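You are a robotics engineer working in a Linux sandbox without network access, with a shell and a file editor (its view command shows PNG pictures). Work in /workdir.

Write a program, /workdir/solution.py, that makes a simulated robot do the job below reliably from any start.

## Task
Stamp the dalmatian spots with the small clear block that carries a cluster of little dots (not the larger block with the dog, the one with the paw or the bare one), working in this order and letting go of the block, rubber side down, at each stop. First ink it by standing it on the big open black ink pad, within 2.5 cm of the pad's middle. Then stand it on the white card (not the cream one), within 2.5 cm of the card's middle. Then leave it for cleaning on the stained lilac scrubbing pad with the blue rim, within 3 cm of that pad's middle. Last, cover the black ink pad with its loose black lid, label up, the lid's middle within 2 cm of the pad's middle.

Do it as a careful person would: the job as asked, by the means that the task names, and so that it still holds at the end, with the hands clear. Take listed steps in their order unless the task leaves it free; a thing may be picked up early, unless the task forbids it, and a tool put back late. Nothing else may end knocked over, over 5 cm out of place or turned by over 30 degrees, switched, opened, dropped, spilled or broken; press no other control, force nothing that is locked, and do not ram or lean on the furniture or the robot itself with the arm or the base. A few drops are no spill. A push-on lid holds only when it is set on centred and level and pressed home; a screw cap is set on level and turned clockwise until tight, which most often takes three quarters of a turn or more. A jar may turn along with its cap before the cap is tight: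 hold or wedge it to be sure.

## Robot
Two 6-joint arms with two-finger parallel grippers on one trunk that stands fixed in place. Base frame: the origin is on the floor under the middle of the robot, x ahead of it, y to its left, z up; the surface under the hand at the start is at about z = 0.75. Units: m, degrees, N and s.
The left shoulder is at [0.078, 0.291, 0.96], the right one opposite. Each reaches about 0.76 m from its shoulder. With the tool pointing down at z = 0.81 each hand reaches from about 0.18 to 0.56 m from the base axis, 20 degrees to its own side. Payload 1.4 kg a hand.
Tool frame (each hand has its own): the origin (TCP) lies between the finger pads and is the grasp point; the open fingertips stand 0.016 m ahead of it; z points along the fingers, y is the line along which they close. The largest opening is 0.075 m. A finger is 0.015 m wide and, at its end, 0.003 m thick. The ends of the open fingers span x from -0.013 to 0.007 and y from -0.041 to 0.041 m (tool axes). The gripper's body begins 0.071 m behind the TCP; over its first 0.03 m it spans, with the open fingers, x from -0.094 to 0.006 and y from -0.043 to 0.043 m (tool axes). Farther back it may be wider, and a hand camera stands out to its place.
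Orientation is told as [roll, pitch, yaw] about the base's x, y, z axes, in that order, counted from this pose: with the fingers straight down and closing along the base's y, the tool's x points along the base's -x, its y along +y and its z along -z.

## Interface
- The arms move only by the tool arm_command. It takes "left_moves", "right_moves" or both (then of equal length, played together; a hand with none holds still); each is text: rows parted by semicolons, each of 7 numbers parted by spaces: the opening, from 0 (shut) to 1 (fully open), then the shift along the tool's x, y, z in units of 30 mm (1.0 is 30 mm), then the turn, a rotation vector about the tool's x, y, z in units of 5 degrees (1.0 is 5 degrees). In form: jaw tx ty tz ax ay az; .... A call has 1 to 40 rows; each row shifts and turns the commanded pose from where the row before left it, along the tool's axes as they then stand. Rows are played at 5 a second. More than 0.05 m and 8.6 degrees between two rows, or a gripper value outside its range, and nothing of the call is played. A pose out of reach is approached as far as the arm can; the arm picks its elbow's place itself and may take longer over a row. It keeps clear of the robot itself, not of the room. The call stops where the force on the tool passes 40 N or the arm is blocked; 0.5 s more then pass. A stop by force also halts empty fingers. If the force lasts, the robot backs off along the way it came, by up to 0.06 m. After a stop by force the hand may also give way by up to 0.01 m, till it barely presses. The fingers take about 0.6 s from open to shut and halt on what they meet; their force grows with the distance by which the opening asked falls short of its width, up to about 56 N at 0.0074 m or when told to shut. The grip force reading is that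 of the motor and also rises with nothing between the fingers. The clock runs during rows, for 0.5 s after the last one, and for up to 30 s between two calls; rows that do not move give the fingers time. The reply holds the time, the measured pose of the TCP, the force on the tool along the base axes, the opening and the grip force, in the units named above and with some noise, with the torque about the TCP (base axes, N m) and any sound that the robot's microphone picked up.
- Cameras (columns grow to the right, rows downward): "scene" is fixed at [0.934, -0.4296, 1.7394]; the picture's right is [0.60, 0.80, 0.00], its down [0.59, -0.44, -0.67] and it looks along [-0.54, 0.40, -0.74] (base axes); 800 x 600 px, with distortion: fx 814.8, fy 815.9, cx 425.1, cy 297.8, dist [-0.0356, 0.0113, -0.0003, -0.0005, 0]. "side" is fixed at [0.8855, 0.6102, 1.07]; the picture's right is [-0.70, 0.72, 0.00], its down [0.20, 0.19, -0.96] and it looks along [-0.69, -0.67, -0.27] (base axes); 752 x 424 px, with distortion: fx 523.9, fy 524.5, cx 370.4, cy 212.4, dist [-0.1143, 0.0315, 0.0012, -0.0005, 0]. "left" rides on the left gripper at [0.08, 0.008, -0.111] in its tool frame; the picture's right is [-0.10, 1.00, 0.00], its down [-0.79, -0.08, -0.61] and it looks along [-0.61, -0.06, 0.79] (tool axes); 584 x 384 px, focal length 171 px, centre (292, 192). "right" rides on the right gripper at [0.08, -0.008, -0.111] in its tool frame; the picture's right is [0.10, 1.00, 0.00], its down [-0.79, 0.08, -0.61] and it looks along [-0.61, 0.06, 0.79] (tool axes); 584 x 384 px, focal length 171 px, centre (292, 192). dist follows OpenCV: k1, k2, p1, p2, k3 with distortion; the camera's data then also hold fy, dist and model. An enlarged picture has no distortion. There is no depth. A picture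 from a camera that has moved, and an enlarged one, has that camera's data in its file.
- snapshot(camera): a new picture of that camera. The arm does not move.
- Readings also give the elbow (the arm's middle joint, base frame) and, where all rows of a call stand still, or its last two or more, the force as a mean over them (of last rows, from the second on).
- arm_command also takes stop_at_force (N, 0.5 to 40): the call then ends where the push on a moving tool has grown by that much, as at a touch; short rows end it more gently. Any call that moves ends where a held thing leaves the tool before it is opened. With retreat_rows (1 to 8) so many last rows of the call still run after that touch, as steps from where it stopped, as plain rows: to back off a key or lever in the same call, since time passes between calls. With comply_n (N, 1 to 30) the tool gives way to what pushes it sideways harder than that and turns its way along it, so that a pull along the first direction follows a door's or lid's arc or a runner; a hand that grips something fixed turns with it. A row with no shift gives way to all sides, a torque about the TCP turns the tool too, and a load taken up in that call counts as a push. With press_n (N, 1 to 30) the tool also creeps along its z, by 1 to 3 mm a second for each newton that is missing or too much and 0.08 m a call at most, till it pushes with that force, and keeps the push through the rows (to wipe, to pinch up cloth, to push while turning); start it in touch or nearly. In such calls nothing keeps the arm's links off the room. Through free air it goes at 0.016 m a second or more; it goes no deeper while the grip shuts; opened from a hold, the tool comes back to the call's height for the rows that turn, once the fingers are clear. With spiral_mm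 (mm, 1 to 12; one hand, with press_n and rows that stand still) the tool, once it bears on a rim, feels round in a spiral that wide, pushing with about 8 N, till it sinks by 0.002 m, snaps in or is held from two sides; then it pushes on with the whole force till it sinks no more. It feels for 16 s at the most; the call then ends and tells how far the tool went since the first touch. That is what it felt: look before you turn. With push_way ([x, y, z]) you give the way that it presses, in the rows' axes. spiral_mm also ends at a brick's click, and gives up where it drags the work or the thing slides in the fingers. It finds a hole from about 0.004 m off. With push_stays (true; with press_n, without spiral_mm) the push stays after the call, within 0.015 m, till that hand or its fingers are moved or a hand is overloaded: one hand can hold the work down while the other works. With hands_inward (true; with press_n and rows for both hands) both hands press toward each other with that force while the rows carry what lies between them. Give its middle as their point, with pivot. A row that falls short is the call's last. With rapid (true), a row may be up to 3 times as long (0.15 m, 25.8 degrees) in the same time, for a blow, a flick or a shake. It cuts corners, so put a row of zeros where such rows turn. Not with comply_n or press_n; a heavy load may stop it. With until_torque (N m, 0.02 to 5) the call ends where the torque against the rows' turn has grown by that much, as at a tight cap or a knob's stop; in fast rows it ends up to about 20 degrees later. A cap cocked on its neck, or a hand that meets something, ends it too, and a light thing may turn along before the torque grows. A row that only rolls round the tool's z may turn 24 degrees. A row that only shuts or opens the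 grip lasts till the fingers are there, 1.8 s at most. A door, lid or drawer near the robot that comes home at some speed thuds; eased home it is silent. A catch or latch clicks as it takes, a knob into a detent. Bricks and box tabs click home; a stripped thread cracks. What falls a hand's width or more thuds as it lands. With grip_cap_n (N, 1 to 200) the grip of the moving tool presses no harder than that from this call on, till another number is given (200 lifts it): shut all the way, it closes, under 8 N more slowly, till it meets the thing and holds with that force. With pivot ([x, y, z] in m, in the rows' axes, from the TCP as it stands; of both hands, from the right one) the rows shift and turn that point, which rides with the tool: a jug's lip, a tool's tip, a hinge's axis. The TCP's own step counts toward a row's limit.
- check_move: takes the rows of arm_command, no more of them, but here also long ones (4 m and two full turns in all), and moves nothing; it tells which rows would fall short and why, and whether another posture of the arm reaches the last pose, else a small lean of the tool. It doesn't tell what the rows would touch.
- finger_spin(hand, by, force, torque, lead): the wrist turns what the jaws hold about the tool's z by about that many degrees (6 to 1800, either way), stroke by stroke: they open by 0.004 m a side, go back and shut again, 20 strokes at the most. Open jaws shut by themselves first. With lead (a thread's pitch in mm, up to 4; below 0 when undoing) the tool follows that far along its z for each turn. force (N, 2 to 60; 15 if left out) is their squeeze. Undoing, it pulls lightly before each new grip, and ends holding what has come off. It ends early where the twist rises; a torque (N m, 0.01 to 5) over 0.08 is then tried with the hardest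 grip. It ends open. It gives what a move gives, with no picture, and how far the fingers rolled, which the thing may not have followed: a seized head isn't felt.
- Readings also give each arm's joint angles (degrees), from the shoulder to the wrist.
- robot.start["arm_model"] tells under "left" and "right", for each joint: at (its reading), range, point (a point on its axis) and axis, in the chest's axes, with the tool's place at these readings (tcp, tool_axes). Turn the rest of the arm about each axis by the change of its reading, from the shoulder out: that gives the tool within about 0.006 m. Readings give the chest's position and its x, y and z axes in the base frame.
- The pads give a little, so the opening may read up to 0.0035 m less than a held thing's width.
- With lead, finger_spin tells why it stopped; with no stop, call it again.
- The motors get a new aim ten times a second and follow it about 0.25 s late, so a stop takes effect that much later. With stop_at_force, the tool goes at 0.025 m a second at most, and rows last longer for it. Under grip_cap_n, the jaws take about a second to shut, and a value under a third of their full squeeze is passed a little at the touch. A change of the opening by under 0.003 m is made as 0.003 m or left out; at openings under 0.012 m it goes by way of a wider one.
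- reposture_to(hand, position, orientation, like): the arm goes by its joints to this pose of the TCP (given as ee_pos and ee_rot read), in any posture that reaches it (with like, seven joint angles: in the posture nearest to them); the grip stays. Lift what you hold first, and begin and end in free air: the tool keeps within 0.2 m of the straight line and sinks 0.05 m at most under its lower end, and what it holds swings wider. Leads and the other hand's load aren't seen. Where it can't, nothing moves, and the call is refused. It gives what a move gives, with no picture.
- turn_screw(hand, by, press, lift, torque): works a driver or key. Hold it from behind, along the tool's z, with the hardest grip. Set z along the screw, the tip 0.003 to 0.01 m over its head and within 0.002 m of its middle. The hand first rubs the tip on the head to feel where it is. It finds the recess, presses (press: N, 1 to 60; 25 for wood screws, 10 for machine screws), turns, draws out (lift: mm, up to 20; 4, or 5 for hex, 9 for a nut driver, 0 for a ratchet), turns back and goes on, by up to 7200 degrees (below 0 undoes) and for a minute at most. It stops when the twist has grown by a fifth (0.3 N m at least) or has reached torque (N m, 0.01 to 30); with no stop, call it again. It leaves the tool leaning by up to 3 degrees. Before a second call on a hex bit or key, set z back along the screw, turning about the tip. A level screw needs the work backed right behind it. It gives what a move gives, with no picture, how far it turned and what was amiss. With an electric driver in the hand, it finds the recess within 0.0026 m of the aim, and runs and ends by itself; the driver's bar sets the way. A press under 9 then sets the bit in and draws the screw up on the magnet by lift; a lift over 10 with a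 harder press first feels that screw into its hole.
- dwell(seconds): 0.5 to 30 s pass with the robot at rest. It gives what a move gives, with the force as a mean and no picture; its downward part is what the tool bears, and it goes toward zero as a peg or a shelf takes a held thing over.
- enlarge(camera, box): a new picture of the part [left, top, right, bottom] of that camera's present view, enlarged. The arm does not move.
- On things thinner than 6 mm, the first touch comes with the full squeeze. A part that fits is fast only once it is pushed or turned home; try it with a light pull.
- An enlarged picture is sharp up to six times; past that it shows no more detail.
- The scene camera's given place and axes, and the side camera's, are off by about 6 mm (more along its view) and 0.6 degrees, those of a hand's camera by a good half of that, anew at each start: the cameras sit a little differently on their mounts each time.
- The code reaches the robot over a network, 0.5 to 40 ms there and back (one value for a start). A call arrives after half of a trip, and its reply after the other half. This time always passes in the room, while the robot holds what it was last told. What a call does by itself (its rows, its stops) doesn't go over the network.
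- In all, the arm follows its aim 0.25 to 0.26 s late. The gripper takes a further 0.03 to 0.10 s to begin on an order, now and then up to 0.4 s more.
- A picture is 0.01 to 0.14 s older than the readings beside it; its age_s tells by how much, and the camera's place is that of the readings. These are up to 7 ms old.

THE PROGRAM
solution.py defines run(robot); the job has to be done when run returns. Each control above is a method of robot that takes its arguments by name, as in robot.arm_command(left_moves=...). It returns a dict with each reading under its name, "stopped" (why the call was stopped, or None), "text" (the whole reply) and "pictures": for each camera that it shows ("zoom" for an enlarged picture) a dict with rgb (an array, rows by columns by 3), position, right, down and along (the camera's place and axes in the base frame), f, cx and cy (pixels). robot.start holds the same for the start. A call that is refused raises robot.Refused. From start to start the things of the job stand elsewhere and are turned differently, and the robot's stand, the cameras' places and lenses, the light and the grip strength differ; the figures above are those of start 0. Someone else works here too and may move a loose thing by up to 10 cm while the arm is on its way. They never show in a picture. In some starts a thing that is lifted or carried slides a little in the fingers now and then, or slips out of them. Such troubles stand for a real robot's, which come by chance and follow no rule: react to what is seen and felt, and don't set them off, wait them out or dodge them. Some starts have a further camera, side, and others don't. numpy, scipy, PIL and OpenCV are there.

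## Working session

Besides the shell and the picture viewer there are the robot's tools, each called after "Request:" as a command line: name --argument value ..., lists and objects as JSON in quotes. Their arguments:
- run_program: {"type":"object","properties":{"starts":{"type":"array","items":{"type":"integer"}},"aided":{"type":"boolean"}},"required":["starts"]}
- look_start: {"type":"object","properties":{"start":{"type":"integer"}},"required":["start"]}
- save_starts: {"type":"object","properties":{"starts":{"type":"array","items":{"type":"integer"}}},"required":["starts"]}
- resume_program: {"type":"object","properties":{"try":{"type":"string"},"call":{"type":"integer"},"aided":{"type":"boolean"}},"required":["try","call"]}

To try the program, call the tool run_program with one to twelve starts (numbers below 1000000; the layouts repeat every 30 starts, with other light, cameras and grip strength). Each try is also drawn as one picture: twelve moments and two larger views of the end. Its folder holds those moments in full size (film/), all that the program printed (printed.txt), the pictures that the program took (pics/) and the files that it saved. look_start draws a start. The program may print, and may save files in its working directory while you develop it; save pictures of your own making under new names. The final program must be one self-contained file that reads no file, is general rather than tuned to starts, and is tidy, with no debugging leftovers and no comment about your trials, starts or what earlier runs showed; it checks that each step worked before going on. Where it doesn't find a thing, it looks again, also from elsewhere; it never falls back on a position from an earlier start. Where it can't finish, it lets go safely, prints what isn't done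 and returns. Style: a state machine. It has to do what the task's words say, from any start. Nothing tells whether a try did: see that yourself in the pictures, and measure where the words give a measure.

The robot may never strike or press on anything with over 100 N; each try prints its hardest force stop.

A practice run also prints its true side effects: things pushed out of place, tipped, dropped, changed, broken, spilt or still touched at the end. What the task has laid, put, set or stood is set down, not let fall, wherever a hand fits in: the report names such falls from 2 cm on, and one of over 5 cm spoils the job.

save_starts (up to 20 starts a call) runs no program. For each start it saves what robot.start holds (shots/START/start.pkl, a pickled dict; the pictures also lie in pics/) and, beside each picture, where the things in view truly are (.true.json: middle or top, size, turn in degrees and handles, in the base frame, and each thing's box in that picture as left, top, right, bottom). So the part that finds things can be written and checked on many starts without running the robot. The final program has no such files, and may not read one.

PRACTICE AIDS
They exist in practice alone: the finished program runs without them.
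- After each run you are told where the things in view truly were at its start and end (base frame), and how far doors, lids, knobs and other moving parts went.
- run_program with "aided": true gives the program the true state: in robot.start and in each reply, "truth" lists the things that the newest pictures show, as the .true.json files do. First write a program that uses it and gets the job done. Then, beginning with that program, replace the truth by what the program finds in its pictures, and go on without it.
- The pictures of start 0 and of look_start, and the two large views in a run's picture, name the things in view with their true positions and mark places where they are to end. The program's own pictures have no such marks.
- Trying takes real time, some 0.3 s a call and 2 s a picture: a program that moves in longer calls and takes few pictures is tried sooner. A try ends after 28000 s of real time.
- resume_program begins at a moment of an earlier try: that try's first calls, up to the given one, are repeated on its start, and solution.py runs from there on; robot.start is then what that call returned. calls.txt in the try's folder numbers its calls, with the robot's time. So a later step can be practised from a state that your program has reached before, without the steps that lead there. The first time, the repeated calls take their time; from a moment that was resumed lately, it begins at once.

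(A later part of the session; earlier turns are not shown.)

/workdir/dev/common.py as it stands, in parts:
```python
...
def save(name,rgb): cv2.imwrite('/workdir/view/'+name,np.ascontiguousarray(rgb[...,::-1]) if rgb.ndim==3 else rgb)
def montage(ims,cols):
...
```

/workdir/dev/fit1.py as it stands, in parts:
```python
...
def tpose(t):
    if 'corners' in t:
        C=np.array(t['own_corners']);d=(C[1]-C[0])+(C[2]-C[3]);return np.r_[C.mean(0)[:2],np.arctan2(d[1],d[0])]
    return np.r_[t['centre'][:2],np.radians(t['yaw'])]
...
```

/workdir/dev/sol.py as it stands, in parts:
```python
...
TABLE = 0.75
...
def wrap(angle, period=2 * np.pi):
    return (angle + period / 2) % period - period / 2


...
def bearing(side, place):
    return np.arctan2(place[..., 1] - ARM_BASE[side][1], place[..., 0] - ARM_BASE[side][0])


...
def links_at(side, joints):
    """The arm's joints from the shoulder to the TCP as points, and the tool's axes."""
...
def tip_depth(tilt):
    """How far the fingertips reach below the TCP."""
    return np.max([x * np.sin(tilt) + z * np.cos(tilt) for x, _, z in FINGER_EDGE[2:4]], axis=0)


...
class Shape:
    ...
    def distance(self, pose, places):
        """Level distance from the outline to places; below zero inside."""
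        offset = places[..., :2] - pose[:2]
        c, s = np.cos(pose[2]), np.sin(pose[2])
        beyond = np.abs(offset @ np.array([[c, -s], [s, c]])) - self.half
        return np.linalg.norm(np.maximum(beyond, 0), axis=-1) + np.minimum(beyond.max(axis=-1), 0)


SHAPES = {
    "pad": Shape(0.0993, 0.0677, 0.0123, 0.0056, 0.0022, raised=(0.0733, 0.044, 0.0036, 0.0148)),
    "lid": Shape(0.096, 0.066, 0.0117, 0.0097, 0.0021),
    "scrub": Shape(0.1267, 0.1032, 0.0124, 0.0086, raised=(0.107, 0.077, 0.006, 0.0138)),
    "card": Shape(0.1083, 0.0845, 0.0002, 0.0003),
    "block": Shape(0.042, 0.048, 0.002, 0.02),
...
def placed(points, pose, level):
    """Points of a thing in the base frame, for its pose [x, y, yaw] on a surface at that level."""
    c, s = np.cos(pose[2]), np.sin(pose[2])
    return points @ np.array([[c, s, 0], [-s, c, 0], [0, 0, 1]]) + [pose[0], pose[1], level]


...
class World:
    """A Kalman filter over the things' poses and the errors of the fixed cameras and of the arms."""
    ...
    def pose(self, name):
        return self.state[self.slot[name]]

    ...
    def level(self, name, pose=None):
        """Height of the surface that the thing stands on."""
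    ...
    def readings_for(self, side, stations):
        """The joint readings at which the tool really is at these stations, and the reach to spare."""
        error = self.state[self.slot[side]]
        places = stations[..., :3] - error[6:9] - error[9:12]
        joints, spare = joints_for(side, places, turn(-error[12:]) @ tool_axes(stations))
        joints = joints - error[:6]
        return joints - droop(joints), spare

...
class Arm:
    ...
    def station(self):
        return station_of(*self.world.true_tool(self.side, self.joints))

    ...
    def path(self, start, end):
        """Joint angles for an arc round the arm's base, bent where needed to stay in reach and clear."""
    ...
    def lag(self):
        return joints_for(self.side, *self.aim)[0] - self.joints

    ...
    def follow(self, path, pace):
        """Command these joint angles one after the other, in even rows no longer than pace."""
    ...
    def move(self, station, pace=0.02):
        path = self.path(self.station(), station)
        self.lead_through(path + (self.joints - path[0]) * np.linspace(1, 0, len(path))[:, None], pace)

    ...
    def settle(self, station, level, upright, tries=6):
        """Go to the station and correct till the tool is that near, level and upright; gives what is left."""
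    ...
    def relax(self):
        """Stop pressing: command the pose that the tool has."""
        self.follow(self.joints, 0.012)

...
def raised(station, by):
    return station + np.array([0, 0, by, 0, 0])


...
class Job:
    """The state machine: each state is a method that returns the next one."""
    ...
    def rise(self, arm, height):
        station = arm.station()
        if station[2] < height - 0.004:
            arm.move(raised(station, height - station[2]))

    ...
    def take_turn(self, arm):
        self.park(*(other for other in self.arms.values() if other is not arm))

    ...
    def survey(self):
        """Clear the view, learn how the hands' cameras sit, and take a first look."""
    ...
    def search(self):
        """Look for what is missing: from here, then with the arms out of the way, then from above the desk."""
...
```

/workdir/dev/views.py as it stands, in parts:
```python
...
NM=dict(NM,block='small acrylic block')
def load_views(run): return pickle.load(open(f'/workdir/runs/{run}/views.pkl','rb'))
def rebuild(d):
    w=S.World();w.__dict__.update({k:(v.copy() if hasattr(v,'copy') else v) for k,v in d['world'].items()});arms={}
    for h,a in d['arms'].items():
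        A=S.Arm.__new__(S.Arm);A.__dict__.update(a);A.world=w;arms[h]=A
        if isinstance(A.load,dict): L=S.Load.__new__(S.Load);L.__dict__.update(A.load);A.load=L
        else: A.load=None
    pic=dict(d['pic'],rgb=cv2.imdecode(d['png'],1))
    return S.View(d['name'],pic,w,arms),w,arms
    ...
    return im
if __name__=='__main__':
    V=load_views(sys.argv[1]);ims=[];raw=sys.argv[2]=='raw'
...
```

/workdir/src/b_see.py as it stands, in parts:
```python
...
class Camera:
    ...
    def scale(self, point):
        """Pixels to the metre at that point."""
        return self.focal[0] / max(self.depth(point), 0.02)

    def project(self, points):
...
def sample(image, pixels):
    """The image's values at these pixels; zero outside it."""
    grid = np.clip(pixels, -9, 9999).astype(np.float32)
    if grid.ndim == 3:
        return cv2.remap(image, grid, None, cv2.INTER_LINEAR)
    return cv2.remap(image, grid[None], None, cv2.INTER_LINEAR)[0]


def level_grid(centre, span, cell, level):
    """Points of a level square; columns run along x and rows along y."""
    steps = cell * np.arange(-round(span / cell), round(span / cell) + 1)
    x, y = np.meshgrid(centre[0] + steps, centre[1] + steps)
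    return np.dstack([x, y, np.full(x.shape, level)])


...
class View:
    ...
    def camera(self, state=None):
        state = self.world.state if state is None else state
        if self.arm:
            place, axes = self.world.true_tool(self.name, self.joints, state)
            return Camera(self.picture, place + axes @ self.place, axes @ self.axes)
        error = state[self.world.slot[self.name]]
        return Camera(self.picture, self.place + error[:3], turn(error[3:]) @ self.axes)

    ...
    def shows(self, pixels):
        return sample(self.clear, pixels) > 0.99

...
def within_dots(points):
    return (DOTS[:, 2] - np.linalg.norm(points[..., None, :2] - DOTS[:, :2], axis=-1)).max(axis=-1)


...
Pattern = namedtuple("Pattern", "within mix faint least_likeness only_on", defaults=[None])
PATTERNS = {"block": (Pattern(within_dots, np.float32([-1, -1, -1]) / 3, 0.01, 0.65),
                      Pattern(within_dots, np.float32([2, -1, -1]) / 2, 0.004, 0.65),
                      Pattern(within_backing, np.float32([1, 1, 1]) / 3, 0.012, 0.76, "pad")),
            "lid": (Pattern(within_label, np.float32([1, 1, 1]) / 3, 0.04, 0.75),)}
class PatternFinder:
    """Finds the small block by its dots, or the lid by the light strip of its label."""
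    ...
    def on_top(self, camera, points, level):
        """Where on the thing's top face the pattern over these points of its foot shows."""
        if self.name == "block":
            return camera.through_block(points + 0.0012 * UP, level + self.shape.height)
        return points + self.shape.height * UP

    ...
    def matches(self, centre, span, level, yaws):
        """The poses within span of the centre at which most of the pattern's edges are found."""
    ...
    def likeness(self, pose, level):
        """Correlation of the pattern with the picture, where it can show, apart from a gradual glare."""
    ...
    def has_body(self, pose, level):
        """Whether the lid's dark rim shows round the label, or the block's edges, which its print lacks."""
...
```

View /workdir/view/m2.png

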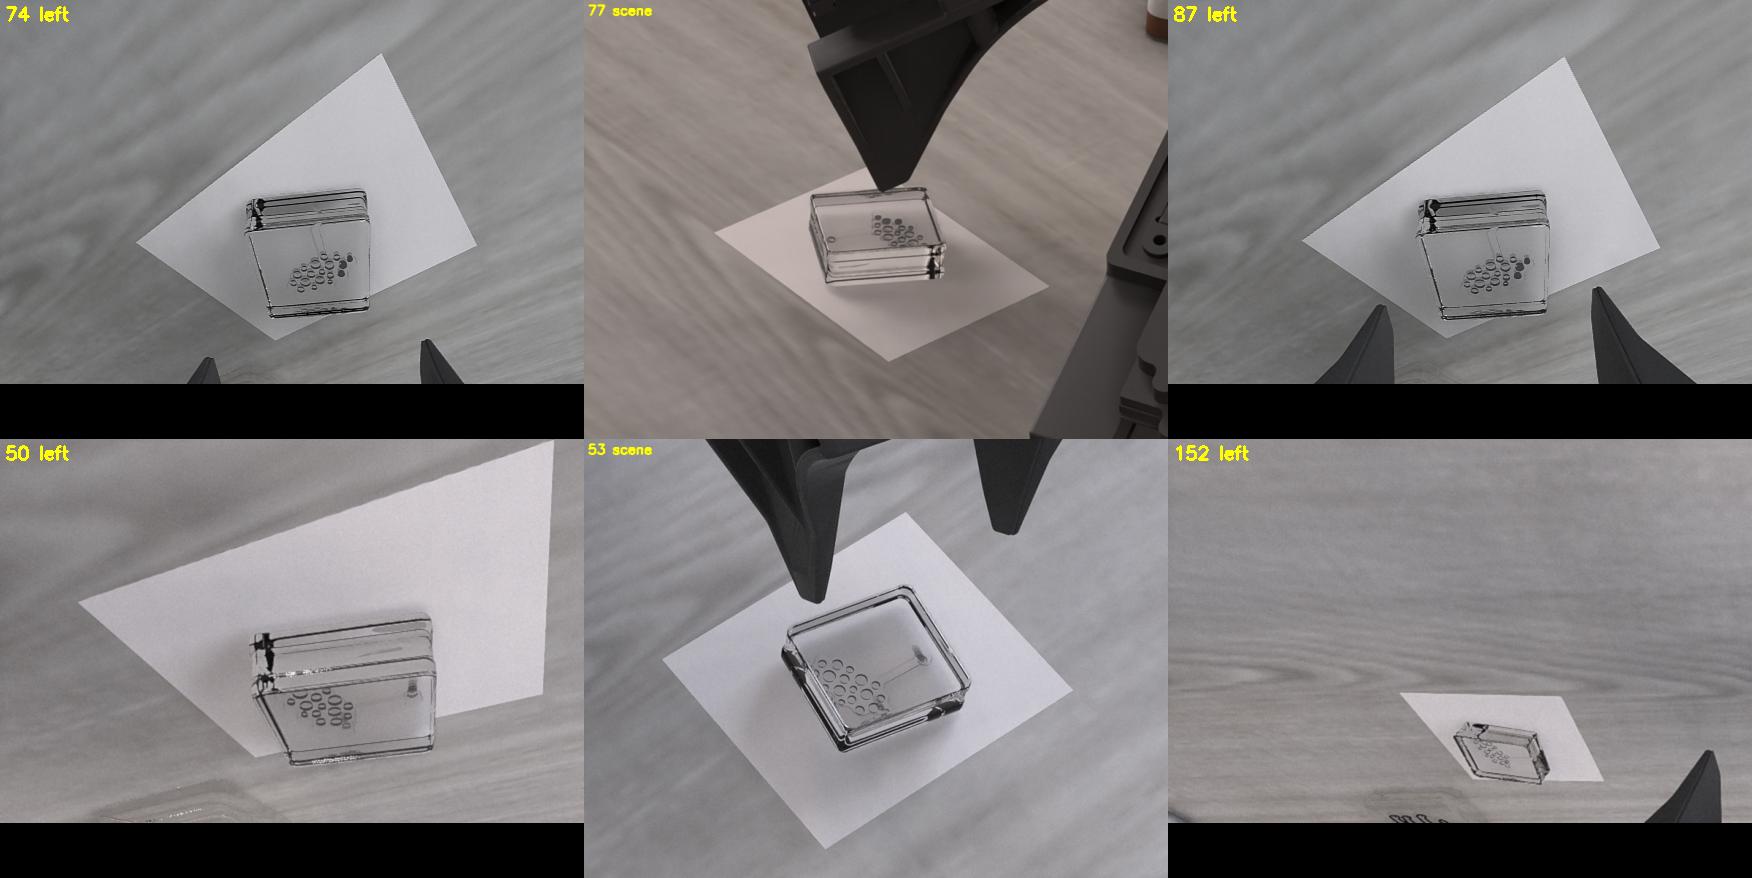

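```bash
cd /workdir; cat > dev/t_print.py <<'E'
from views import *
# the card, flattened, from the last views that show it; and the block on the card
ims=[]
for run in sys.argv[1:]:
    V=load_views(run);row=[]
    best=None
    for k,d in enumerate(V):
        if d['step']<2 : continue
        v,w,arms=rebuild(d)
        if 'card' not in w.known: continue
        c=w.pose('card');g=S.placed(S.level_grid((0,0),.05,.0004,0),c,.75);px=v.camera().project(g)
        if v.shows(px)[60:-60,60:-60].mean()<.98: continue
        t=d['truth'].get(NM['block'])
        if d['step']==2 and (not t or np.hypot(*(np.array(t['centre'][:2])-c[:2]))<.07): continue
        s=v.camera().scale(np.r_[c[:2],.75])*abs((v.camera().place-np.r_[c[:2],.75])[2])/np.linalg.norm(v.camera().place-np.r_[c[:2],.75])
        if best is None or s>best[0]: best=(s,k,S.sample(v.rgb,px).astype(np.uint8))
    im=best[2];cv2.putText(im,f"{run} {best[1]}",(3,15),0,.5,(255,0,0),1);ims.append(im)
save('m0.png',montage(ims,5))
E
python dev/t_print.py 008_start1 008_start12 008_start13 008_start4 009_start2 009_start5 009_start10 009_start14 009_start15 009_start19
```

```text
(no output)
```

View /workdir/view/m0.png

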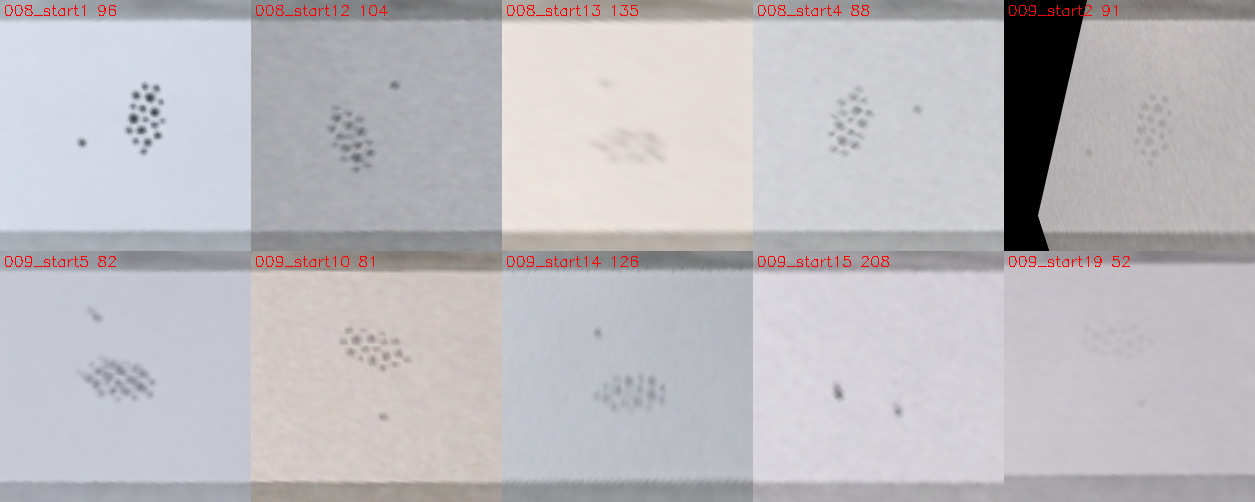

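```bash
cd /workdir; for r in 008_start1 008_start13 008_start4 009_start15 009_start19 009_start10; do echo == $r; grep -B6 "STATE set_down" runs/$r/dev.txt | head -16 | grep -E "move|corr|gap" | cut -c1-200| awk '{print}' ; done
```

```text
== 008_start1
[ 41  40.8]    move right [0.3993 0.0281 0.7921] [50. 15.] err [-0.9 -0.2 -0.3] [0.1 0. ] lag [-0.09 -0.5   0.11 -0.2   0.13  0.15] F [-2.2, -2.1, -0.2] gap 0.0418
[ 42  42.4]    move right [0.3993 0.0281 0.7791] [50. 15.] err [-1.1 -0.7  2.6] [ 0.  -0.1] lag [-0.09  1.1   0.24 -0.73 -0.08  0.16] F [-2.2, -1.0, 3.2] gap 0.0418
[ 44  45.2]    gap right 0.067 0.1 [0.3979 0.0278 0.7823] F [2.1, 2.1, 0.8]
[ 45  47.0]    move right [0.3979 0.0278 0.8367] [50. 15.] err [-0.9 -0.6 -2.5] [ 0.1 -0.5] lag [-0.01 -1.06 -0.38  0.23 -0.17  0.06] F [0.5, 0.9, -2.1] gap 0.067
[ 70  75.5]    move left [0.5279 0.1108 0.7778] [-23.  15.] err [-0.1  0.3 -1.7] [ 0.1 -0.2] lag [ 0.1   0.38 -0.12 -0.42  0.15 -0.15] F [1.8, -1.3, 1.1] gap 0.0471
[ 71  76.9]    move left [0.5279 0.1108 0.7648] [-23.  15.] err [-1.1  0.6  3.8] [ 0.1 -0.2] lag [ 0.05  1.15  0.43 -1.05  0.2  -0.1 ] F [0.0, 0.6, 3.0] gap 0.0471
[ 73  79.8]    gap left 0.0673 0.0 [0.527  0.111  0.7699] F [-0.3, 0.1, -0.2]
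[ 74  81.5]    move left [0.527  0.111  0.8236] [-23.  15.] err [-0.4  1.1 -2.5] [ 0.  -0.4] lag [-0.09 -1.05 -0.22  0.18  0.09 -0.07] F [6.5, -2.8, -2.2] gap 0.0673
== 008_start13
[ 80  84.7]    move right [ 0.4657 -0.0559  0.7931] [42. 20.] err [-0.8  1.  -0.2] [ 0.2 -0.1] lag [-0.    0.6   0.5  -0.47  0.49 -0.11] F [0.1, -0.6, 0.9] gap 0.0469
[ 81  86.1]    move right [ 0.4657 -0.0559  0.7801] [42. 20.] err [-0.6  0.   4.5] [0.1 0. ] lag [-0.09  1.22  0.54 -1.05  0.43 -0.06] F [-1.5, -0.6, 4.1] gap 0.0469
[ 83  88.9]    gap right 0.0668 0.1 [ 0.4655 -0.0558  0.7856] F [-1.1, -0.5, -0.6]
[ 84  90.7]    move right [ 0.4655 -0.0558  0.8396] [43. 20.] err [-1.3 -2.  -2.1] [-0.1 -0.4] lag [ 0.11 -0.7  -0.89  0.5   0.14  0.06] F [-0.7, -0.4, -2.2] gap 0.0668
[111 123.0]    move left [0.5836 0.1105 0.7807] [-22.  25.] err [-2.1  1.1  0.2] [-0.1 -0.3] lag [ 0.18  0.98 -0.96 -0.41  0.06 -0.4 ] F [-5.1, 1.4, 1.5] gap 0.0416
[112 124.3]    move left [0.5836 0.1105 0.7677] [-22.  25.] err [ 1.3 -0.2  2.9] [-0.   0.2] lag [ 0.17  0.78  0.04 -0.73  0.01 -0.42] F [-3.5, 0.5, 1.6] gap 0.0416
[114 127.2]    gap left 0.0668 0.0 [0.5845 0.1102 0.771 ] F [1.7, -0.7, -0.3]
[115 129.0]    move left [0.5845 0.1102 0.8255] [-23.  25.] err [-1.1 -0.7 -3.6] [-0.1 -0.6] lag [ 0.12 -1.34  0.19 -0.14  0.13 -0.07] F [-1.3, 0.1, -2.1] gap 0.0668
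== 008_start4
[ 42  43.3]    move right [ 0.4282 -0.1527  0.7928] [37. 45.] err [-1.4 -0.2 -2.8] [ 0.2 -0.4] lag [ 0.06  0.22 -0.46 -0.53 -0.21  0.35] F [-1.9, -1.2, 1.1] gap 0.0415
[ 43  44.6]    move right [ 0.4282 -0.1527  0.7798] [37. 45.] err [7.4 3.3 7.9] [-0.   1.8] lag [ 0.01  1.16  0.79  0.46 -0.33  0.16] F [-1.9, 0.0, 4.9] gap 0.0415
[ 44  45.8]    corr right [ 0.4282 -0.1527  0.7798] [37. 45.] err [7.1 3.2 7.4] [0.1 2.2] lag [-0.02  1.5   0.76  2.16 -0.47 -0.23] F [-0.5, -0.3, 6.1] gap 0.0415
[ 45  46.9]    corr right [ 0.4282 -0.1527  0.7798] [37. 45.] err [8.1 3.3 7.2] [0.1 2.5] lag [-0.02  1.67  0.75  1.75 -0.65 -0.24] F [-1.3, -1.4, 5.3] gap 0.0415
[ 47  50.1]    gap right 0.0667 0.1 [ 0.4369 -0.1485  0.7875] F [-1.2, -0.3, -0.8]
[ 48  51.9]    move right [ 0.4369 -0.1485  0.842 ] [37. 48.] err [ 1.2 -0.2 -1.7] [ 0.1 -0.1] lag [-0.06 -1.15 -0.2   0.53  0.18  0.4 ] F [-0.1, 1.3, -2.7] gap 0.0667
[ 72  80.3]    move left [0.6324 0.1107 0.778 ] [-15.  35.] err [-3.9  1.2 -3.8] [-0.1 -1.1] lag [ 0.29  0.41  0.39 -1.3   0.03  0.18] F [-7.3, 2.2, 1.7] gap 0.048
[ 73  81.4]    corr left [0.6324 0.1107 0.778 ] [-15.  35.] err [-2.7  1.6 -4.3] [ 0.1 -0.7] lag [ 0.25 -0.48  0.06 -0.48 -0.07  0.19] F [3.8, -1.9, -1.1] gap 0.048
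[ 74  82.5]    corr left [0.6324 0.1107 0.778 ] [-15.  35.] err [ 0.5  0.4 -2. ] [-0.1  0.1] lag [ 0.21 -0.65 -0.28 -0.06 -0.02  0.08] F [3.4, -2.1, -0.5] gap 0.048
[ 75  84.0]    move left [0.6324 0.1107 0.765 ] [-15.  35.] err [0.7 0.3 4.2] [0.  0.4] lag [ 0.15  1.27  0.01 -0.25 -0.05 -0.02] F [-0.3, -0.7, 3.9] gap 0.048
[ 77  87.7]    gap left 0.067 0.1 [0.6328 0.1098 0.7708] F [-0.5, 0.6, 0.6]
[ 78  89.4]    move left [0.6328 0.1098 0.8241] [-16.  35.] err [-0.3  0.8 -4.1] [-0.  -0.4] lag [ 0.03 -1.19 -0.13  0.23  0.17 -0.08] F [-0.5, 0.7, -1.7] gap 0.067
== 009_start15
[ 42  45.9]    move right [ 0.4806 -0.1859  0.7991] [37. 30.] err [-2.3 -1.   0.1] [-0.1 -0.4] lag [-0.12  0.29 -0.41 -0.76  0.35 -0.33] F [-4.2, -0.8, 0.7] gap 0.0418
[ 44  47.5]    move right [ 0.4806 -0.1859  0.7931] [37. 30.] err [-0.7 -0.2 -0.4] [ 0.2 -0.4] lag [-0.14  0.52  0.1  -0.93  0.34 -0.08] F [-0.7, 0.1, 0.8] gap 0.0418
[ 45  48.8]    move right [ 0.4806 -0.1859  0.7831] [37. 30.] err [-1.9 -0.8  0. ] [ 0.1 -0.3] lag [-0.11  0.85  0.22 -0.67  0.34  0.26] F [-2.1, 1.0, 2.1] gap 0.0418
[ 47  51.7]    gap right 0.067 0.0 [ 0.479  -0.1868  0.7835] F [0.8, 0.4, -0.1]
[ 48  53.5]    move right [ 0.479  -0.1868  0.8382] [37. 30.] err [-1.7 -0.5 -1.2] [-0.  -0.3] lag [ 0.08 -0.65 -0.68  0.28 -0.19 -0.01] F [0.9, 0.7, -2.8] gap 0.067
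[ 82  92.8]    corr left [0.6222 0.1127 0.7745] [-15.  45.] err [ 2.2 -0.4  6.7] [0.1 0.6] lag [ 0.01  1.96 -0.18  0.24 -0.14 -0.01] F [-5.0, 1.1, 4.0] gap 0.0472
[ 83  94.0]    corr left [0.6222 0.1127 0.7745] [-15.  45.] err [ 2.1 -0.9  6.5] [0.1 0.6] lag [ 0.04  1.93 -0.06  0.16 -0.17  0.08] F [-5.9, 1.8, 5.8] gap 0.0472
[ 84  95.5]    move left [0.6222 0.1127 0.7645] [-15.  45.] err [ 6.1 -1.8 16.1] [-0.1  1.8] lag [ 0.03  2.1   0.32 -0.23 -0.16  0.03] F [-3.8, 0.3, 5.8] gap 0.0472
[ 85  96.7]    corr left [0.6222 0.1127 0.7645] [-15.  45.] err [ 6.  -2.1 16.1] [-0.1  1.8] lag [ 0.05  1.95  0.5   0.35 -0.18 -0.02] F [-3.6, 1.7, 5.0] gap 0.0472
[ 87 100.0]    gap left 0.0673 0.0 [0.6286 0.1102 0.7818] F [0.4, -0.1, 0.3]
[ 88 101.7]    move left [0.6286 0.1102 0.8356] [-15.  47.] err [-1.4  0.8 -4.6] [ 0.  -0.7] lag [ 0.03 -1.09 -0.22 -0.08 -0.05 -0.05] F [-1.0, 0.1, -3.7] gap 0.0673
== 009_start19
[ 41  41.3]    move right [ 0.3996 -0.0139  0.7935] [408.  20.] err [-2.8 -0.8 -2. ] [ 0.1 -0.4] lag [ 0.03  0.66 -0.05 -0.27  0.2   0.24] F [0.8, 0.7, 1.3] gap 0.047
[ 42  42.4]    move right [ 0.3996 -0.0139  0.7835] [408.  20.] err [-1.9 -0.5  4.6] [-0.  -0.3] lag [-0.13  1.31  0.19 -1.44  0.18  0.02] F [-4.0, -3.2, 3.5] gap 0.047
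[ 43  43.5]    corr right [ 0.3996 -0.0139  0.7835] [408.  20.] err [-0.4  1.3  4.1] [0.1 0.2] lag [-0.16  1.72  0.32 -0.6  -0.1  -0.06] F [-6.0, -4.2, 4.0] gap 0.047
[ 45  46.5]    gap right 0.067 0.0 [ 0.3991 -0.012   0.7884] F [0.4, -0.2, 0.3]
[ 46  48.3]    move right [ 0.3991 -0.012   0.8426] [48. 20.] err [-0.4 -1.2 -2.5] [ 0.  -0.4] lag [ 0.11 -0.96 -0.56  0.4  -0.27  0.16] F [-0.1, -0.7, -1.8] gap 0.067
[ 66  74.5]    move left [0.5271 0.1128 0.7839] [-23.  15.] err [-2.2  0.4 -1.9] [-0.1 -0.6] lag [ 0.12  0.48  0.38 -0.68  0.23 -0.2 ] F [-1.1, 0.1, 0.7] gap 0.0418
[ 68  75.7]    move left [0.5271 0.1128 0.7779] [-23.  15.] err [-1.7  0.5 -1.4] [-0.2 -0.3] lag [ 0.11  0.73 -0.08 -0.25  0.34 -0.38] F [-0.3, -0.1, 1.5] gap 0.0418
[ 69  76.8]    move left [0.5271 0.1128 0.7679] [-23.  15.] err [-0.9  0.2  0.8] [-0.2 -0.4] lag [ 0.1   0.56  0.51 -1.05  0.43 -0.5 ] F [-4.1, 0.8, 0.7] gap 0.0418
[ 71  80.1]    gap left 0.0667 0.0 [0.5255 0.1121 0.7688] F [0.1, -0.6, 0.6]
[ 72  81.8]    move left [0.5255 0.1121 0.8237] [-23.  15.] err [-1.5  1.8 -4.1] [ 0.1 -0.7] lag [-0.06 -0.98 -0.7   0.39  0.21 -0.03] F [-0.2, 0.4, -1.9] gap 0.0667
== 009_start10
[ 38  41.0]    move left [ 0.3587 -0.0442  0.8004] [312.  10.] err [ 0.1  1.1 -1.7] [ 0.2 -0.2] lag [-0.31 -0.96  0.21 -0.3  -0.12  0.14] F [3.0, -3.3, -1.2] gap 0.0418
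[ 40  42.3]    move left [ 0.3587 -0.0442  0.7944] [312.  10.] err [-0.8  0.5 -0.5] [-0.1 -0.1] lag [-0.21 -0.34  0.2  -0.29 -0.18  0.14] F [2.9, -1.9, -0.9] gap 0.0418
[ 41  43.6]    move left [ 0.3587 -0.0442  0.7844] [312.  10.] err [-1.3  1.3  2. ] [-0.1  0. ] lag [-0.17  1.25 -0.2  -0.35 -0.11  0.07] F [-0.3, 0.1, 3.6] gap 0.0418
[ 43  46.5]    gap left 0.0669 0.1 [ 0.3587 -0.0426  0.7874] F [0.8, -1.5, 0.5]
[ 44  48.2]    move left [ 0.3587 -0.0426  0.8414] [-48.  10.] err [-1.7  2.1 -3.2] [-0.  -0.5] lag [-0.03 -0.84 -0.84  0.39 -0.34  0.04] F [-0.3, 0.3, -2.1] gap 0.0669
[ 61  67.8]    move left [0.5241 0.1631 0.7858] [-8. 10.] err [-1.   0.8 -0.9] [ 0.2 -0.3] lag [-0.09  0.57  0.38 -0.52  0.18 -0.19] F [-0.4, 0.1, 0.8] gap 0.042
[ 63  69.0]    move left [0.5241 0.163  0.7798] [-8. 10.] err [-1.4  1.  -1.8] [ 0.  -0.3] lag [-0.14  0.61  0.05 -0.27  0.12 -0.16] F [1.1, -0.7, 0.8] gap 0.042
[ 64  70.2]    move left [0.5241 0.163  0.7698] [-8. 10.] err [-1.2  0.5 -0.2] [ 0.  -0.2] lag [-0.12  0.76  0.01 -0.41 -0.01 -0.15] F [-1.1, 0.7, 0.9] gap 0.042
[ 66  73.0]    gap left 0.0669 0.1 [0.5231 0.164  0.7694] F [3.0, -0.4, 1.0]
[ 67  74.8]    move left [0.5231 0.164  0.8246] [-8. 10.] err [-1.9  0.8 -2.3] [-0.1 -0.8] lag [ 0.01 -1.18 -0.03 -0.3  -0.19 -0.  ] F [0.6, 0.3, -2.2] gap 0.0669
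```

```bash
cd /workdir; sed -n 62,108p runs/009_start15/dev.txt | sed -E 's/pad -?[0-9].*block/... block/; s/TRUTH.*block/TRUTH block/' | cut -c1-200
```

```text
[ 53  53.5]    view 30 left block None ... block -4.1 -2.8 1.1
[ 54  53.5]    patt 32 left block  True 2 0.8 ... block -4.7 -2.2 6.0
[ 55  53.5]    view 33 right pad True ... block -4.6 -2.1 6.0
[ 55  53.5] STATE verify -> plan ... block -4.6 -2.1 6.0
[ 55  53.5] STATE plan -> approach ... block -4.6 -2.1 6.0
[ 55  53.5]    PLAN 1 Transfer left tilt 45 pick [ 0.4777 -0.1758  0.7847 -0.8378  0.7854] ('card', array([0., 0.]), np.float64(1.3089969389957472))
[ 56  59.4]    move right [ 0.3  -0.35  0.97] [25. 20.] err [ 0.2 -1.4  3.1] [0.  0.4] lag [-0.08 -0.15 -0.32  0.23 -0.08  0.04] F [-1.0, 1.4, -3.2] gap 0.067
[ 57  64.7]    move left [ 0.4777 -0.1758  0.8397] [-48.  45.] err [-0.2 -0.1  1.5] [-0.2 -0. ] lag [-0.2   0.81 -0.48  0.33  0.55 -0.32] F [0.9, -0.2, -0.7] gap 0.067
[ 58  64.7]    view 34 left block None ... block -4.7 -2.1 6.0
[ 59  64.7]    patt 36 left block  False 2 0.42 
[ 60  64.7]    view 37 scene block None ... block -4.8 -2.1 6.0
[ 61  64.7]    patt 39 scene block  True 2 0.95 ... block -2.4 -1.5 0.0
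[ 61  64.7] STATE approach -> grasp ... block -2.4 -1.5 0.0
[ 62  68.5]    move left [ 0.4806 -0.1747  0.8097] [-54.  45.] err [-1.4  0.1 -0.4] [0. 0.] lag [ 0.19  0.94 -0.2   0.   -0.13  0.44] F [0.3, -0.9, 1.5] gap 0.067
[ 63  68.5]    view 40 left block None ... block -2.4 -1.1 0.0
[ 64  68.5]    patt 42 left block  False 2 0.38 
[ 65  68.5]    view 43 scene block None ... block -2.5 -1.1 0.0
[ 66  68.5]    patt 45 scene block  True 2 0.95 ... block -2.5 -1.1 -1.0
[ 67  72.2]    move left [ 0.4807 -0.1742  0.8047] [-55.  45.] err [-1.3  0.3 -1.4] [ 0.1 -0.2] lag [ 0.26  0.8   0.23 -0.4  -0.42  0.39] F [-1.5, 1.8, 2.4] gap 0.067
[ 68  73.5]    move left [ 0.4807 -0.1742  0.7847] [-55.  45.] err [-0.5  0.6  1.7] [ 0.1 -0.2] lag [ 0.26  0.89  0.55 -0.94 -0.46  0.44] F [-0.5, -0.2, 1.2] gap 0.067
[ 69  74.7]    corr left [ 0.4807 -0.1742  0.7847] [-55.  45.] err [-0.3 -0.2  0.2] [-0.3 -0. ] lag [ 0.22  0.84  0.64 -0.83 -0.12  0.28] F [-1.0, 0.2, 2.4] gap 0.067
[ 70  77.0]    gap left 0.0472 27.0 [ 0.4795 -0.1733  0.781 ] F [-2.1, 3.1, 1.7]
[ 70  77.0]    load block [  9.9   0.5 -16.2] 0.2
[ 70  77.0] STATE grasp -> carry ... block -2.5 -1.1 -1.0
[ 70  77.0]    TRUTH block [0.488, -0.18, 0.776] -54.0 0
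[ 71  78.6]    move left [ 0.4795 -0.1733  0.7992] [-55.  45.] err [-2.5  3.5 -8.7] [-0.  -1.1] lag [ 0.12 -1.15 -0.91  0.23  0.07  0.32] F [0.8, -2.5, -3.8] gap 0.0472
[ 72  79.7]    corr left [ 0.4795 -0.1733  0.7992] [-55.  45.] err [ 1.2 -0.4  0.9] [-0.1  0.1] lag [ 0.05 -1.26 -0.31 -0.42  0.22  0.31] F [0.3, -1.5, -1.1] gap 0.0472
[ 73  84.1]    move left [0.6224 0.1127 0.7992] [-15.  45.] err [-4.1  1.9 -8.1] [-0.4 -1.1] lag [ 0.2  -1.   -0.2  -0.45  0.34 -0.39] F [7.1, -2.5, -2.9] gap 0.0472
[ 74  84.1]    view 46 left card True ... block -145.4 -290.2 -39.0
[ 74  84.1] STATE carry -> set_down ... block -145.4 -290.2 -39.0
[ 74  84.1]    TRUTH block [0.631, 0.109, 0.775] -16.0 12
[ 75  85.8]    move left [0.6223 0.1127 0.7805] [-15.  45.] err [-1.2  1.   0.7] [ 0.  -0.4] lag [ 0.11  0.88  0.41 -0.93  0.27 -0.37] F [-0.8, 0.8, 2.2] gap 0.0472
[ 76  85.8]    view 47 left card True ... block -147.4 -292.2 -40.0
[ 77  87.0]    move left [0.6222 0.1127 0.7745] [-15.  45.] err [0.7 0.1 7.4] [0.  0.2] lag [ 0.05  1.53  0.51 -1.12  0.25 -0.36] F [-3.7, 1.3, 3.8] gap 0.0472
[ 78  88.2]    corr left [0.6222 0.1127 0.7745] [-15.  45.] err [ 1.8 -0.6  6.7] [0.1 0.6] lag [ 0.08  1.77  0.48 -0.54  0.11 -0.25] F [-2.4, 1.0, 4.5] gap 0.0472
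[ 79  89.3]    corr left [0.6222 0.1127 0.7745] [-15.  45.] err [ 2.1 -0.4  6.5] [0.1 0.8] lag [ 0.04  1.96  0.25 -0.17 -0.1  -0.21] F [-0.1, -0.5, 5.8] gap 0.0472
[ 80  90.5]    corr left [0.6222 0.1127 0.7745] [-15.  45.] err [ 2.  -0.7  6.6] [0.1 0.8] lag [ 0.05  1.96 -0.42  0.49 -0.13 -0.14] F [-4.6, 1.6, 5.5] gap 0.0472
[ 81  91.7]    corr left [0.6222 0.1127 0.7745] [-15.  45.] err [ 2.1 -0.8  6.7] [0.1 0.6] lag [ 0.06  1.85 -0.27  0.33 -0.15 -0.06] F [-6.9, 3.2, 4.7] gap 0.0472
[ 82  92.8]    corr left [0.6222 0.1127 0.7745] [-15.  45.] err [ 2.2 -0.4  6.7] [0.1 0.6] lag [ 0.01  1.96 -0.18  0.24 -0.14 -0.01] F [-5.0, 1.1, 4.0] gap 0.0472
[ 83  94.0]    corr left [0.6222 0.1127 0.7745] [-15.  45.] err [ 2.1 -0.9  6.5] [0.1 0.6] lag [ 0.04  1.93 -0.06  0.16 -0.17  0.08] F [-5.9, 1.8, 5.8] gap 0.0472
[ 84  95.5]    move left [0.6222 0.1127 0.7645] [-15.  45.] err [ 6.1 -1.8 16.1] [-0.1  1.8] lag [ 0.03  2.1   0.32 -0.23 -0.16  0.03] F [-3.8, 0.3, 5.8] gap 0.0472
[ 85  96.7]    corr left [0.6222 0.1127 0.7645] [-15.  45.] err [ 6.  -2.1 16.1] [-0.1  1.8] lag [ 0.05  1.95  0.5   0.35 -0.18 -0.02] F [-3.6, 1.7, 5.0] gap 0.0472
[ 87 100.0]    gap left 0.0673 0.0 [0.6286 0.1102 0.7818] F [0.4, -0.1, 0.3]
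[ 88 101.7]    move left [0.6286 0.1102 0.8356] [-15.  47.] err [-1.4  0.8 -4.6] [ 0.  -0.7] lag [ 0.03 -1.09 -0.22 -0.08 -0.05 -0.05] F [-1.0, 0.1, -3.7] gap 0.0673
[ 88 101.7] STATE set_down -> verify ... block -2.2 -0.1 -1.4
[ 88 101.7]    TRUTH block [0.64, 0.108, 0.762] -14.0 0
[ 89 101.7]    view 48 left block None ... block -2.2 -0.1 -1.4
```

```bash
cd /workdir; cat > dev/t_gal.py <<'E'
from views import *
def blockviews(run):
    V=load_views(run)
    for k,d in enumerate(V):
        if 'dots' not in d or d.get('thing')!='block' or d.get('held'): continue
        t=d['truth'].get(NM['block'])
        if not t: continue
        v,w,arms=rebuild(d);c,span=d['dots'][:2];tp=tpose(t)
        if np.abs(tp[:2]-c[:2]).max()>span: continue
        on=[n for n in ('pad','card','scrub') if S.SHAPES[n].distance(w.pose(n),tp)<0]
        yield k,d,v,w,tp,(on or ['desk'])[0]
if __name__=='__main__':
    ims={}
    for run in sys.argv[1:]:
        n={}
        for k,d,v,w,tp,on in blockviews(run):
            n[on,d['name']]=n.get((on,d['name']),0)+1
            if n[on,d['name']]>1: continue
            F=S.PatternFinder(v,'block',S.PATTERNS['block'][0]);lev=w.level('block',tp)
            if 'block' in w.known and np.hypot(*(w.pose('block')-tp)[:2])<.012: tp=np.r_[w.pose('block')[:2],tp[2]]
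            g=S.placed(S.level_grid((0,0),.03,.0004,0),tp,lev)
            im=S.sample(v.rgb,v.camera().project(F.on_top(v.camera(),g,lev))).astype(np.uint8)
            cv2.putText(im,f"{run[9:]} {k} {d['name'][:2]}",(3,12),0,.45,(255,0,0),1);ims.setdefault(on,[]).append(im)
    save('m0.png',montage(ims['desk'][:20]+ims['card'][:20],10))
E
python dev/t_gal.py 009_start{2,5,10,14,15,19}
```

```text
(no output)
```

View /workdir/view/m0.png

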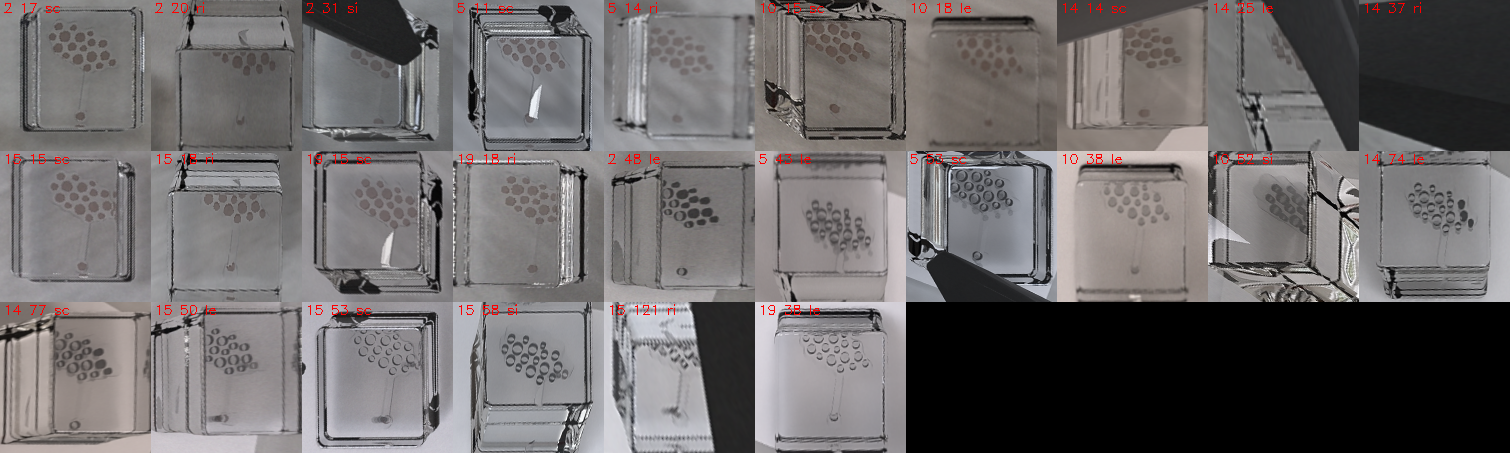

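```bash
cd /workdir; cat > dev/t_ring.py <<'E'
from t_gal import *
import time
def scores(F,w,c,span,tp):
    l0=w.level('block',c);r=[]
    for rough in F.matches(c,span,l0,np.radians(np.arange(0,360,6))):
        lev=w.level('block',rough)
        for p in F.matches(rough,.003+2*abs(lev-l0),lev,rough[2]+np.radians(np.arange(-5,5.1,1)))[:1]:
            e=p-tp;ok=np.hypot(*e[:2])<.009 and abs(S.wrap(e[2],np.pi))<.15
            r.append((F.likeness(p,lev),ok,F.has_body(p,lev)))
    t=max([x[0] for x in r if x[1] and x[2]],default=0);f=max([x[0] for x in r if not x[1] and x[2]],default=0)
    return f"{t:.2f}/{f:.2f}"
g=np.float32([-1,-1,-1])/3
def ring(wd,off): return lambda p: wd-np.abs(S.within_dots(p)-off)
variants=[(.0006,42,S.PATTERNS['block'][0]),(.0006,42,S.Pattern(ring(.0004,.0003),g,.01,.6)),(.0004,60,S.Pattern(ring(.0003,.0002),g,.01,.6)),(.0004,60,S.Pattern(ring(.0004,.0003),g,.01,.6)),(.0004,60,S.Pattern(ring(.0005,.0004),g,.01,.6))]
for run in sys.argv[1:]:
    n={}
    for k,d,v,w,tp,on in blockviews(run):
        if on!='card': continue
        n[d['name']]=n.get(d['name'],0)+1
        if n[d['name']]>2: continue
        o=[]
        for cell,half,P in variants:
            S.PatternFinder.CELL['block']=cell;S.PatternFinder.HALF=half
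            o.append(scores(S.PatternFinder(v,'block',P),w,tp+[.005,.005,0],.02,tp))
        print(run,k,d['name'],*o,flush=True)
E
time python dev/t_ring.py 009_start{2,5,10,14,15,19} 008_start{1,4}
```

```text
009_start2 48 left 0.82/0.00 0.70/0.00 0.54/0.00 0.64/0.00 0.72/0.00
009_start2 52 left 0.81/0.00 0.69/0.00 0.51/0.00 0.61/0.00 0.70/0.00
009_start5 43 left 0.66/0.00 0.69/0.00 0.58/0.00 0.60/0.00 0.60/0.00
009_start5 47 left 0.69/0.00 0.67/0.00 0.57/0.00 0.58/0.00 0.56/0.00
009_start5 53 scene 0.67/0.00 0.70/0.00 0.66/0.00 0.68/0.00 0.68/0.00
009_start10 38 left 0.88/0.00 0.66/0.00 0.47/0.00 0.59/0.00 0.69/0.00
009_start10 42 left 0.86/0.00 0.57/0.00 0.00/0.00 0.50/0.00 0.63/0.00
009_start10 52 side 0.64/0.42 0.64/0.45 0.49/0.00 0.53/0.00 0.55/0.00
009_start14 74 left 0.46/0.30 0.67/0.00 0.61/0.00 0.65/0.00 0.65/0.00
009_start14 77 scene 0.68/0.26 0.72/0.39 0.61/0.00 0.67/0.00 0.69/0.00
009_start14 81 left 0.55/0.00 0.64/0.00 0.56/0.00 0.60/0.00 0.60/0.00
009_start14 84 scene 0.70/0.27 0.73/0.38 0.62/0.00 0.67/0.00 0.71/0.00
009_start15 50 left 0.61/0.32 0.69/0.00 0.60/0.00 0.62/0.00 0.62/0.00
009_start15 53 scene 0.54/0.00 0.58/0.23 0.56/0.00 0.53/0.00 0.49/0.00
009_start15 58 side 0.62/0.27 0.77/0.17 0.73/0.00 0.74/0.00 0.71/0.00
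009_start15 63 left 0.60/0.00 0.63/0.00 0.42/0.00 0.47/0.00 0.51/0.00
009_start15 65 scene 0.52/0.00 0.56/0.00 0.54/0.00 0.56/0.00 0.53/0.00
009_start15 103 side 0.62/0.25 0.77/0.00 0.70/0.00 0.70/0.00 0.66/0.00
009_start15 121 right 0.00/0.00 0.00/0.00 0.00/0.00 0.00/0.00 0.00/0.00
009_start19 38 left 0.73/0.00 0.70/0.00 0.66/0.00 0.70/0.00 0.70/0.00
009_start19 42 left 0.71/0.00 0.72/0.00 0.69/0.00 0.71/0.00 0.68/0.00
008_start1 42 left 0.94/0.37 0.61/0.00 0.37/0.00 0.52/0.00 0.66/0.00
008_start1 46 left 0.95/0.37 0.62/0.00 0.37/0.00 0.52/0.00 0.65/0.00
008_start4 46 left 0.83/0.00 0.78/0.34 0.65/0.00 0.73/0.00 0.78/0.00
008_start4 50 left 0.83/0.00 0.79/0.34 0.67/0.00 0.75/0.00 0.79/0.00
real	0m29.973s
user	0m29.886s
sys	0m0.268s
```

```bash
cd /workdir; cat > dev/t_stiff.py <<'E'
import sys,re,glob; sys.path.insert(0,'/workdir/dev')
import numpy as np, sol as S
from scipy.spatial.transform import Rotation as R
A=[];b=[]
num=r'\[([^\]]*)\]'
def arr(s): return np.array([float(x) for x in s.replace(',',' ').split()])
w=S.World()
for f in glob.glob('/workdir/runs/00[89]*/dev.txt'):
    for l in open(f):
        m=re.search(r'(move|corr) (left|right) '+num+' '+num+' err '+num+' '+num+' lag '+num+' F '+num,l)
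        if not m: continue
        side=m[2];st=np.r_[arr(m[3])+arr(m[5])*1e-3,np.radians(arr(m[4])+arr(m[6]))];lag=np.radians(arr(m[7]));F=arr(m[8])
        q=w.readings_for(side,st)[0]
        P,X=S.links_at(side,q+1e-5*np.vstack([np.zeros(6),np.eye(6)]))
        J=np.vstack([(P[-1][1:]-P[-1][0]).T,R.from_matrix(X[1:]@X[0].T).as_rotvec().T])/1e-5
        if np.linalg.cond(J)>60: continue
        A.append((np.linalg.inv(J.T)*lag)[:3]);b.append(F)
A=np.vstack(A);b=np.concatenate(b);K=np.linalg.lstsq(A,b,rcond=None)[0];print(K,len(b),np.std(A@K-b),np.std(b))
E
python dev/t_stiff.py
```

```text
[-24.69118283 -31.59569391  -9.50042998  -7.15754726 -14.67979642
   1.19547827] 2088 1.9945290629415375 2.5261776435721286
```

```bash
cd /workdir; cp dev/sol.py solution.py; cat >> solution.py <<'E'

import pickle
def run(robot):
    job=Job(robot);job.survey();rec=[]
    class R:
        def __getattr__(s,k):
            f=getattr(robot,k)
            def g(**kw):
                s.last=f(**kw);return s.last
            return g
    r=R()
    rng=np.random.default_rng(0)
    for side,place,tilt in (("left",(.40,.02),10),("left",(.50,.40),35),("right",(.45,-.33),20)):
        arm=job.arms[side];arm.robot=r;job.take_turn(arm);arm.jaw=0.25
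        place=np.array(place);t=np.radians(tilt)
        st=np.r_[place,TABLE+tip_depth(t),bearing(side,place),t]
        arm.move(raised(st,.05),.03);arm.settle(raised(st,.01),.004,.004);arm.move(raised(st,-.003),.008);arm.relax()
        q0=arm.joints.copy()
        for K in ([80,80,80,10,10,10],[80,80,80,40,10,10]):
          for F in (0,4,8,12,0):
            q=arm.joints
            z=links_at(side,q+1e-4*np.vstack([np.zeros(6),np.eye(6)]))[0][-1][:,2]
            tau=-F*(z[1:]-z[0])/1e-4
            arm.follow(q+tau/np.array(K),.004)
            rep=r.last
            rec.append(dict(side=side,q=arm.joints,lag=arm.lag(),F=rep[side+'_force'],M=rep[side+'_moment']))
            print(side,K[3],F,np.round(np.degrees(arm.lag()),2),np.round(np.degrees(arm.joints-q0),2),rep[side+'_force'],rep[side+'_moment'],np.round((arm.station()-st)[:3]*1e3,1))
        job.rise(arm,.85)
    pickle.dump(rec,open('rec.pkl','wb'))
E
```

```text
(no output)
```

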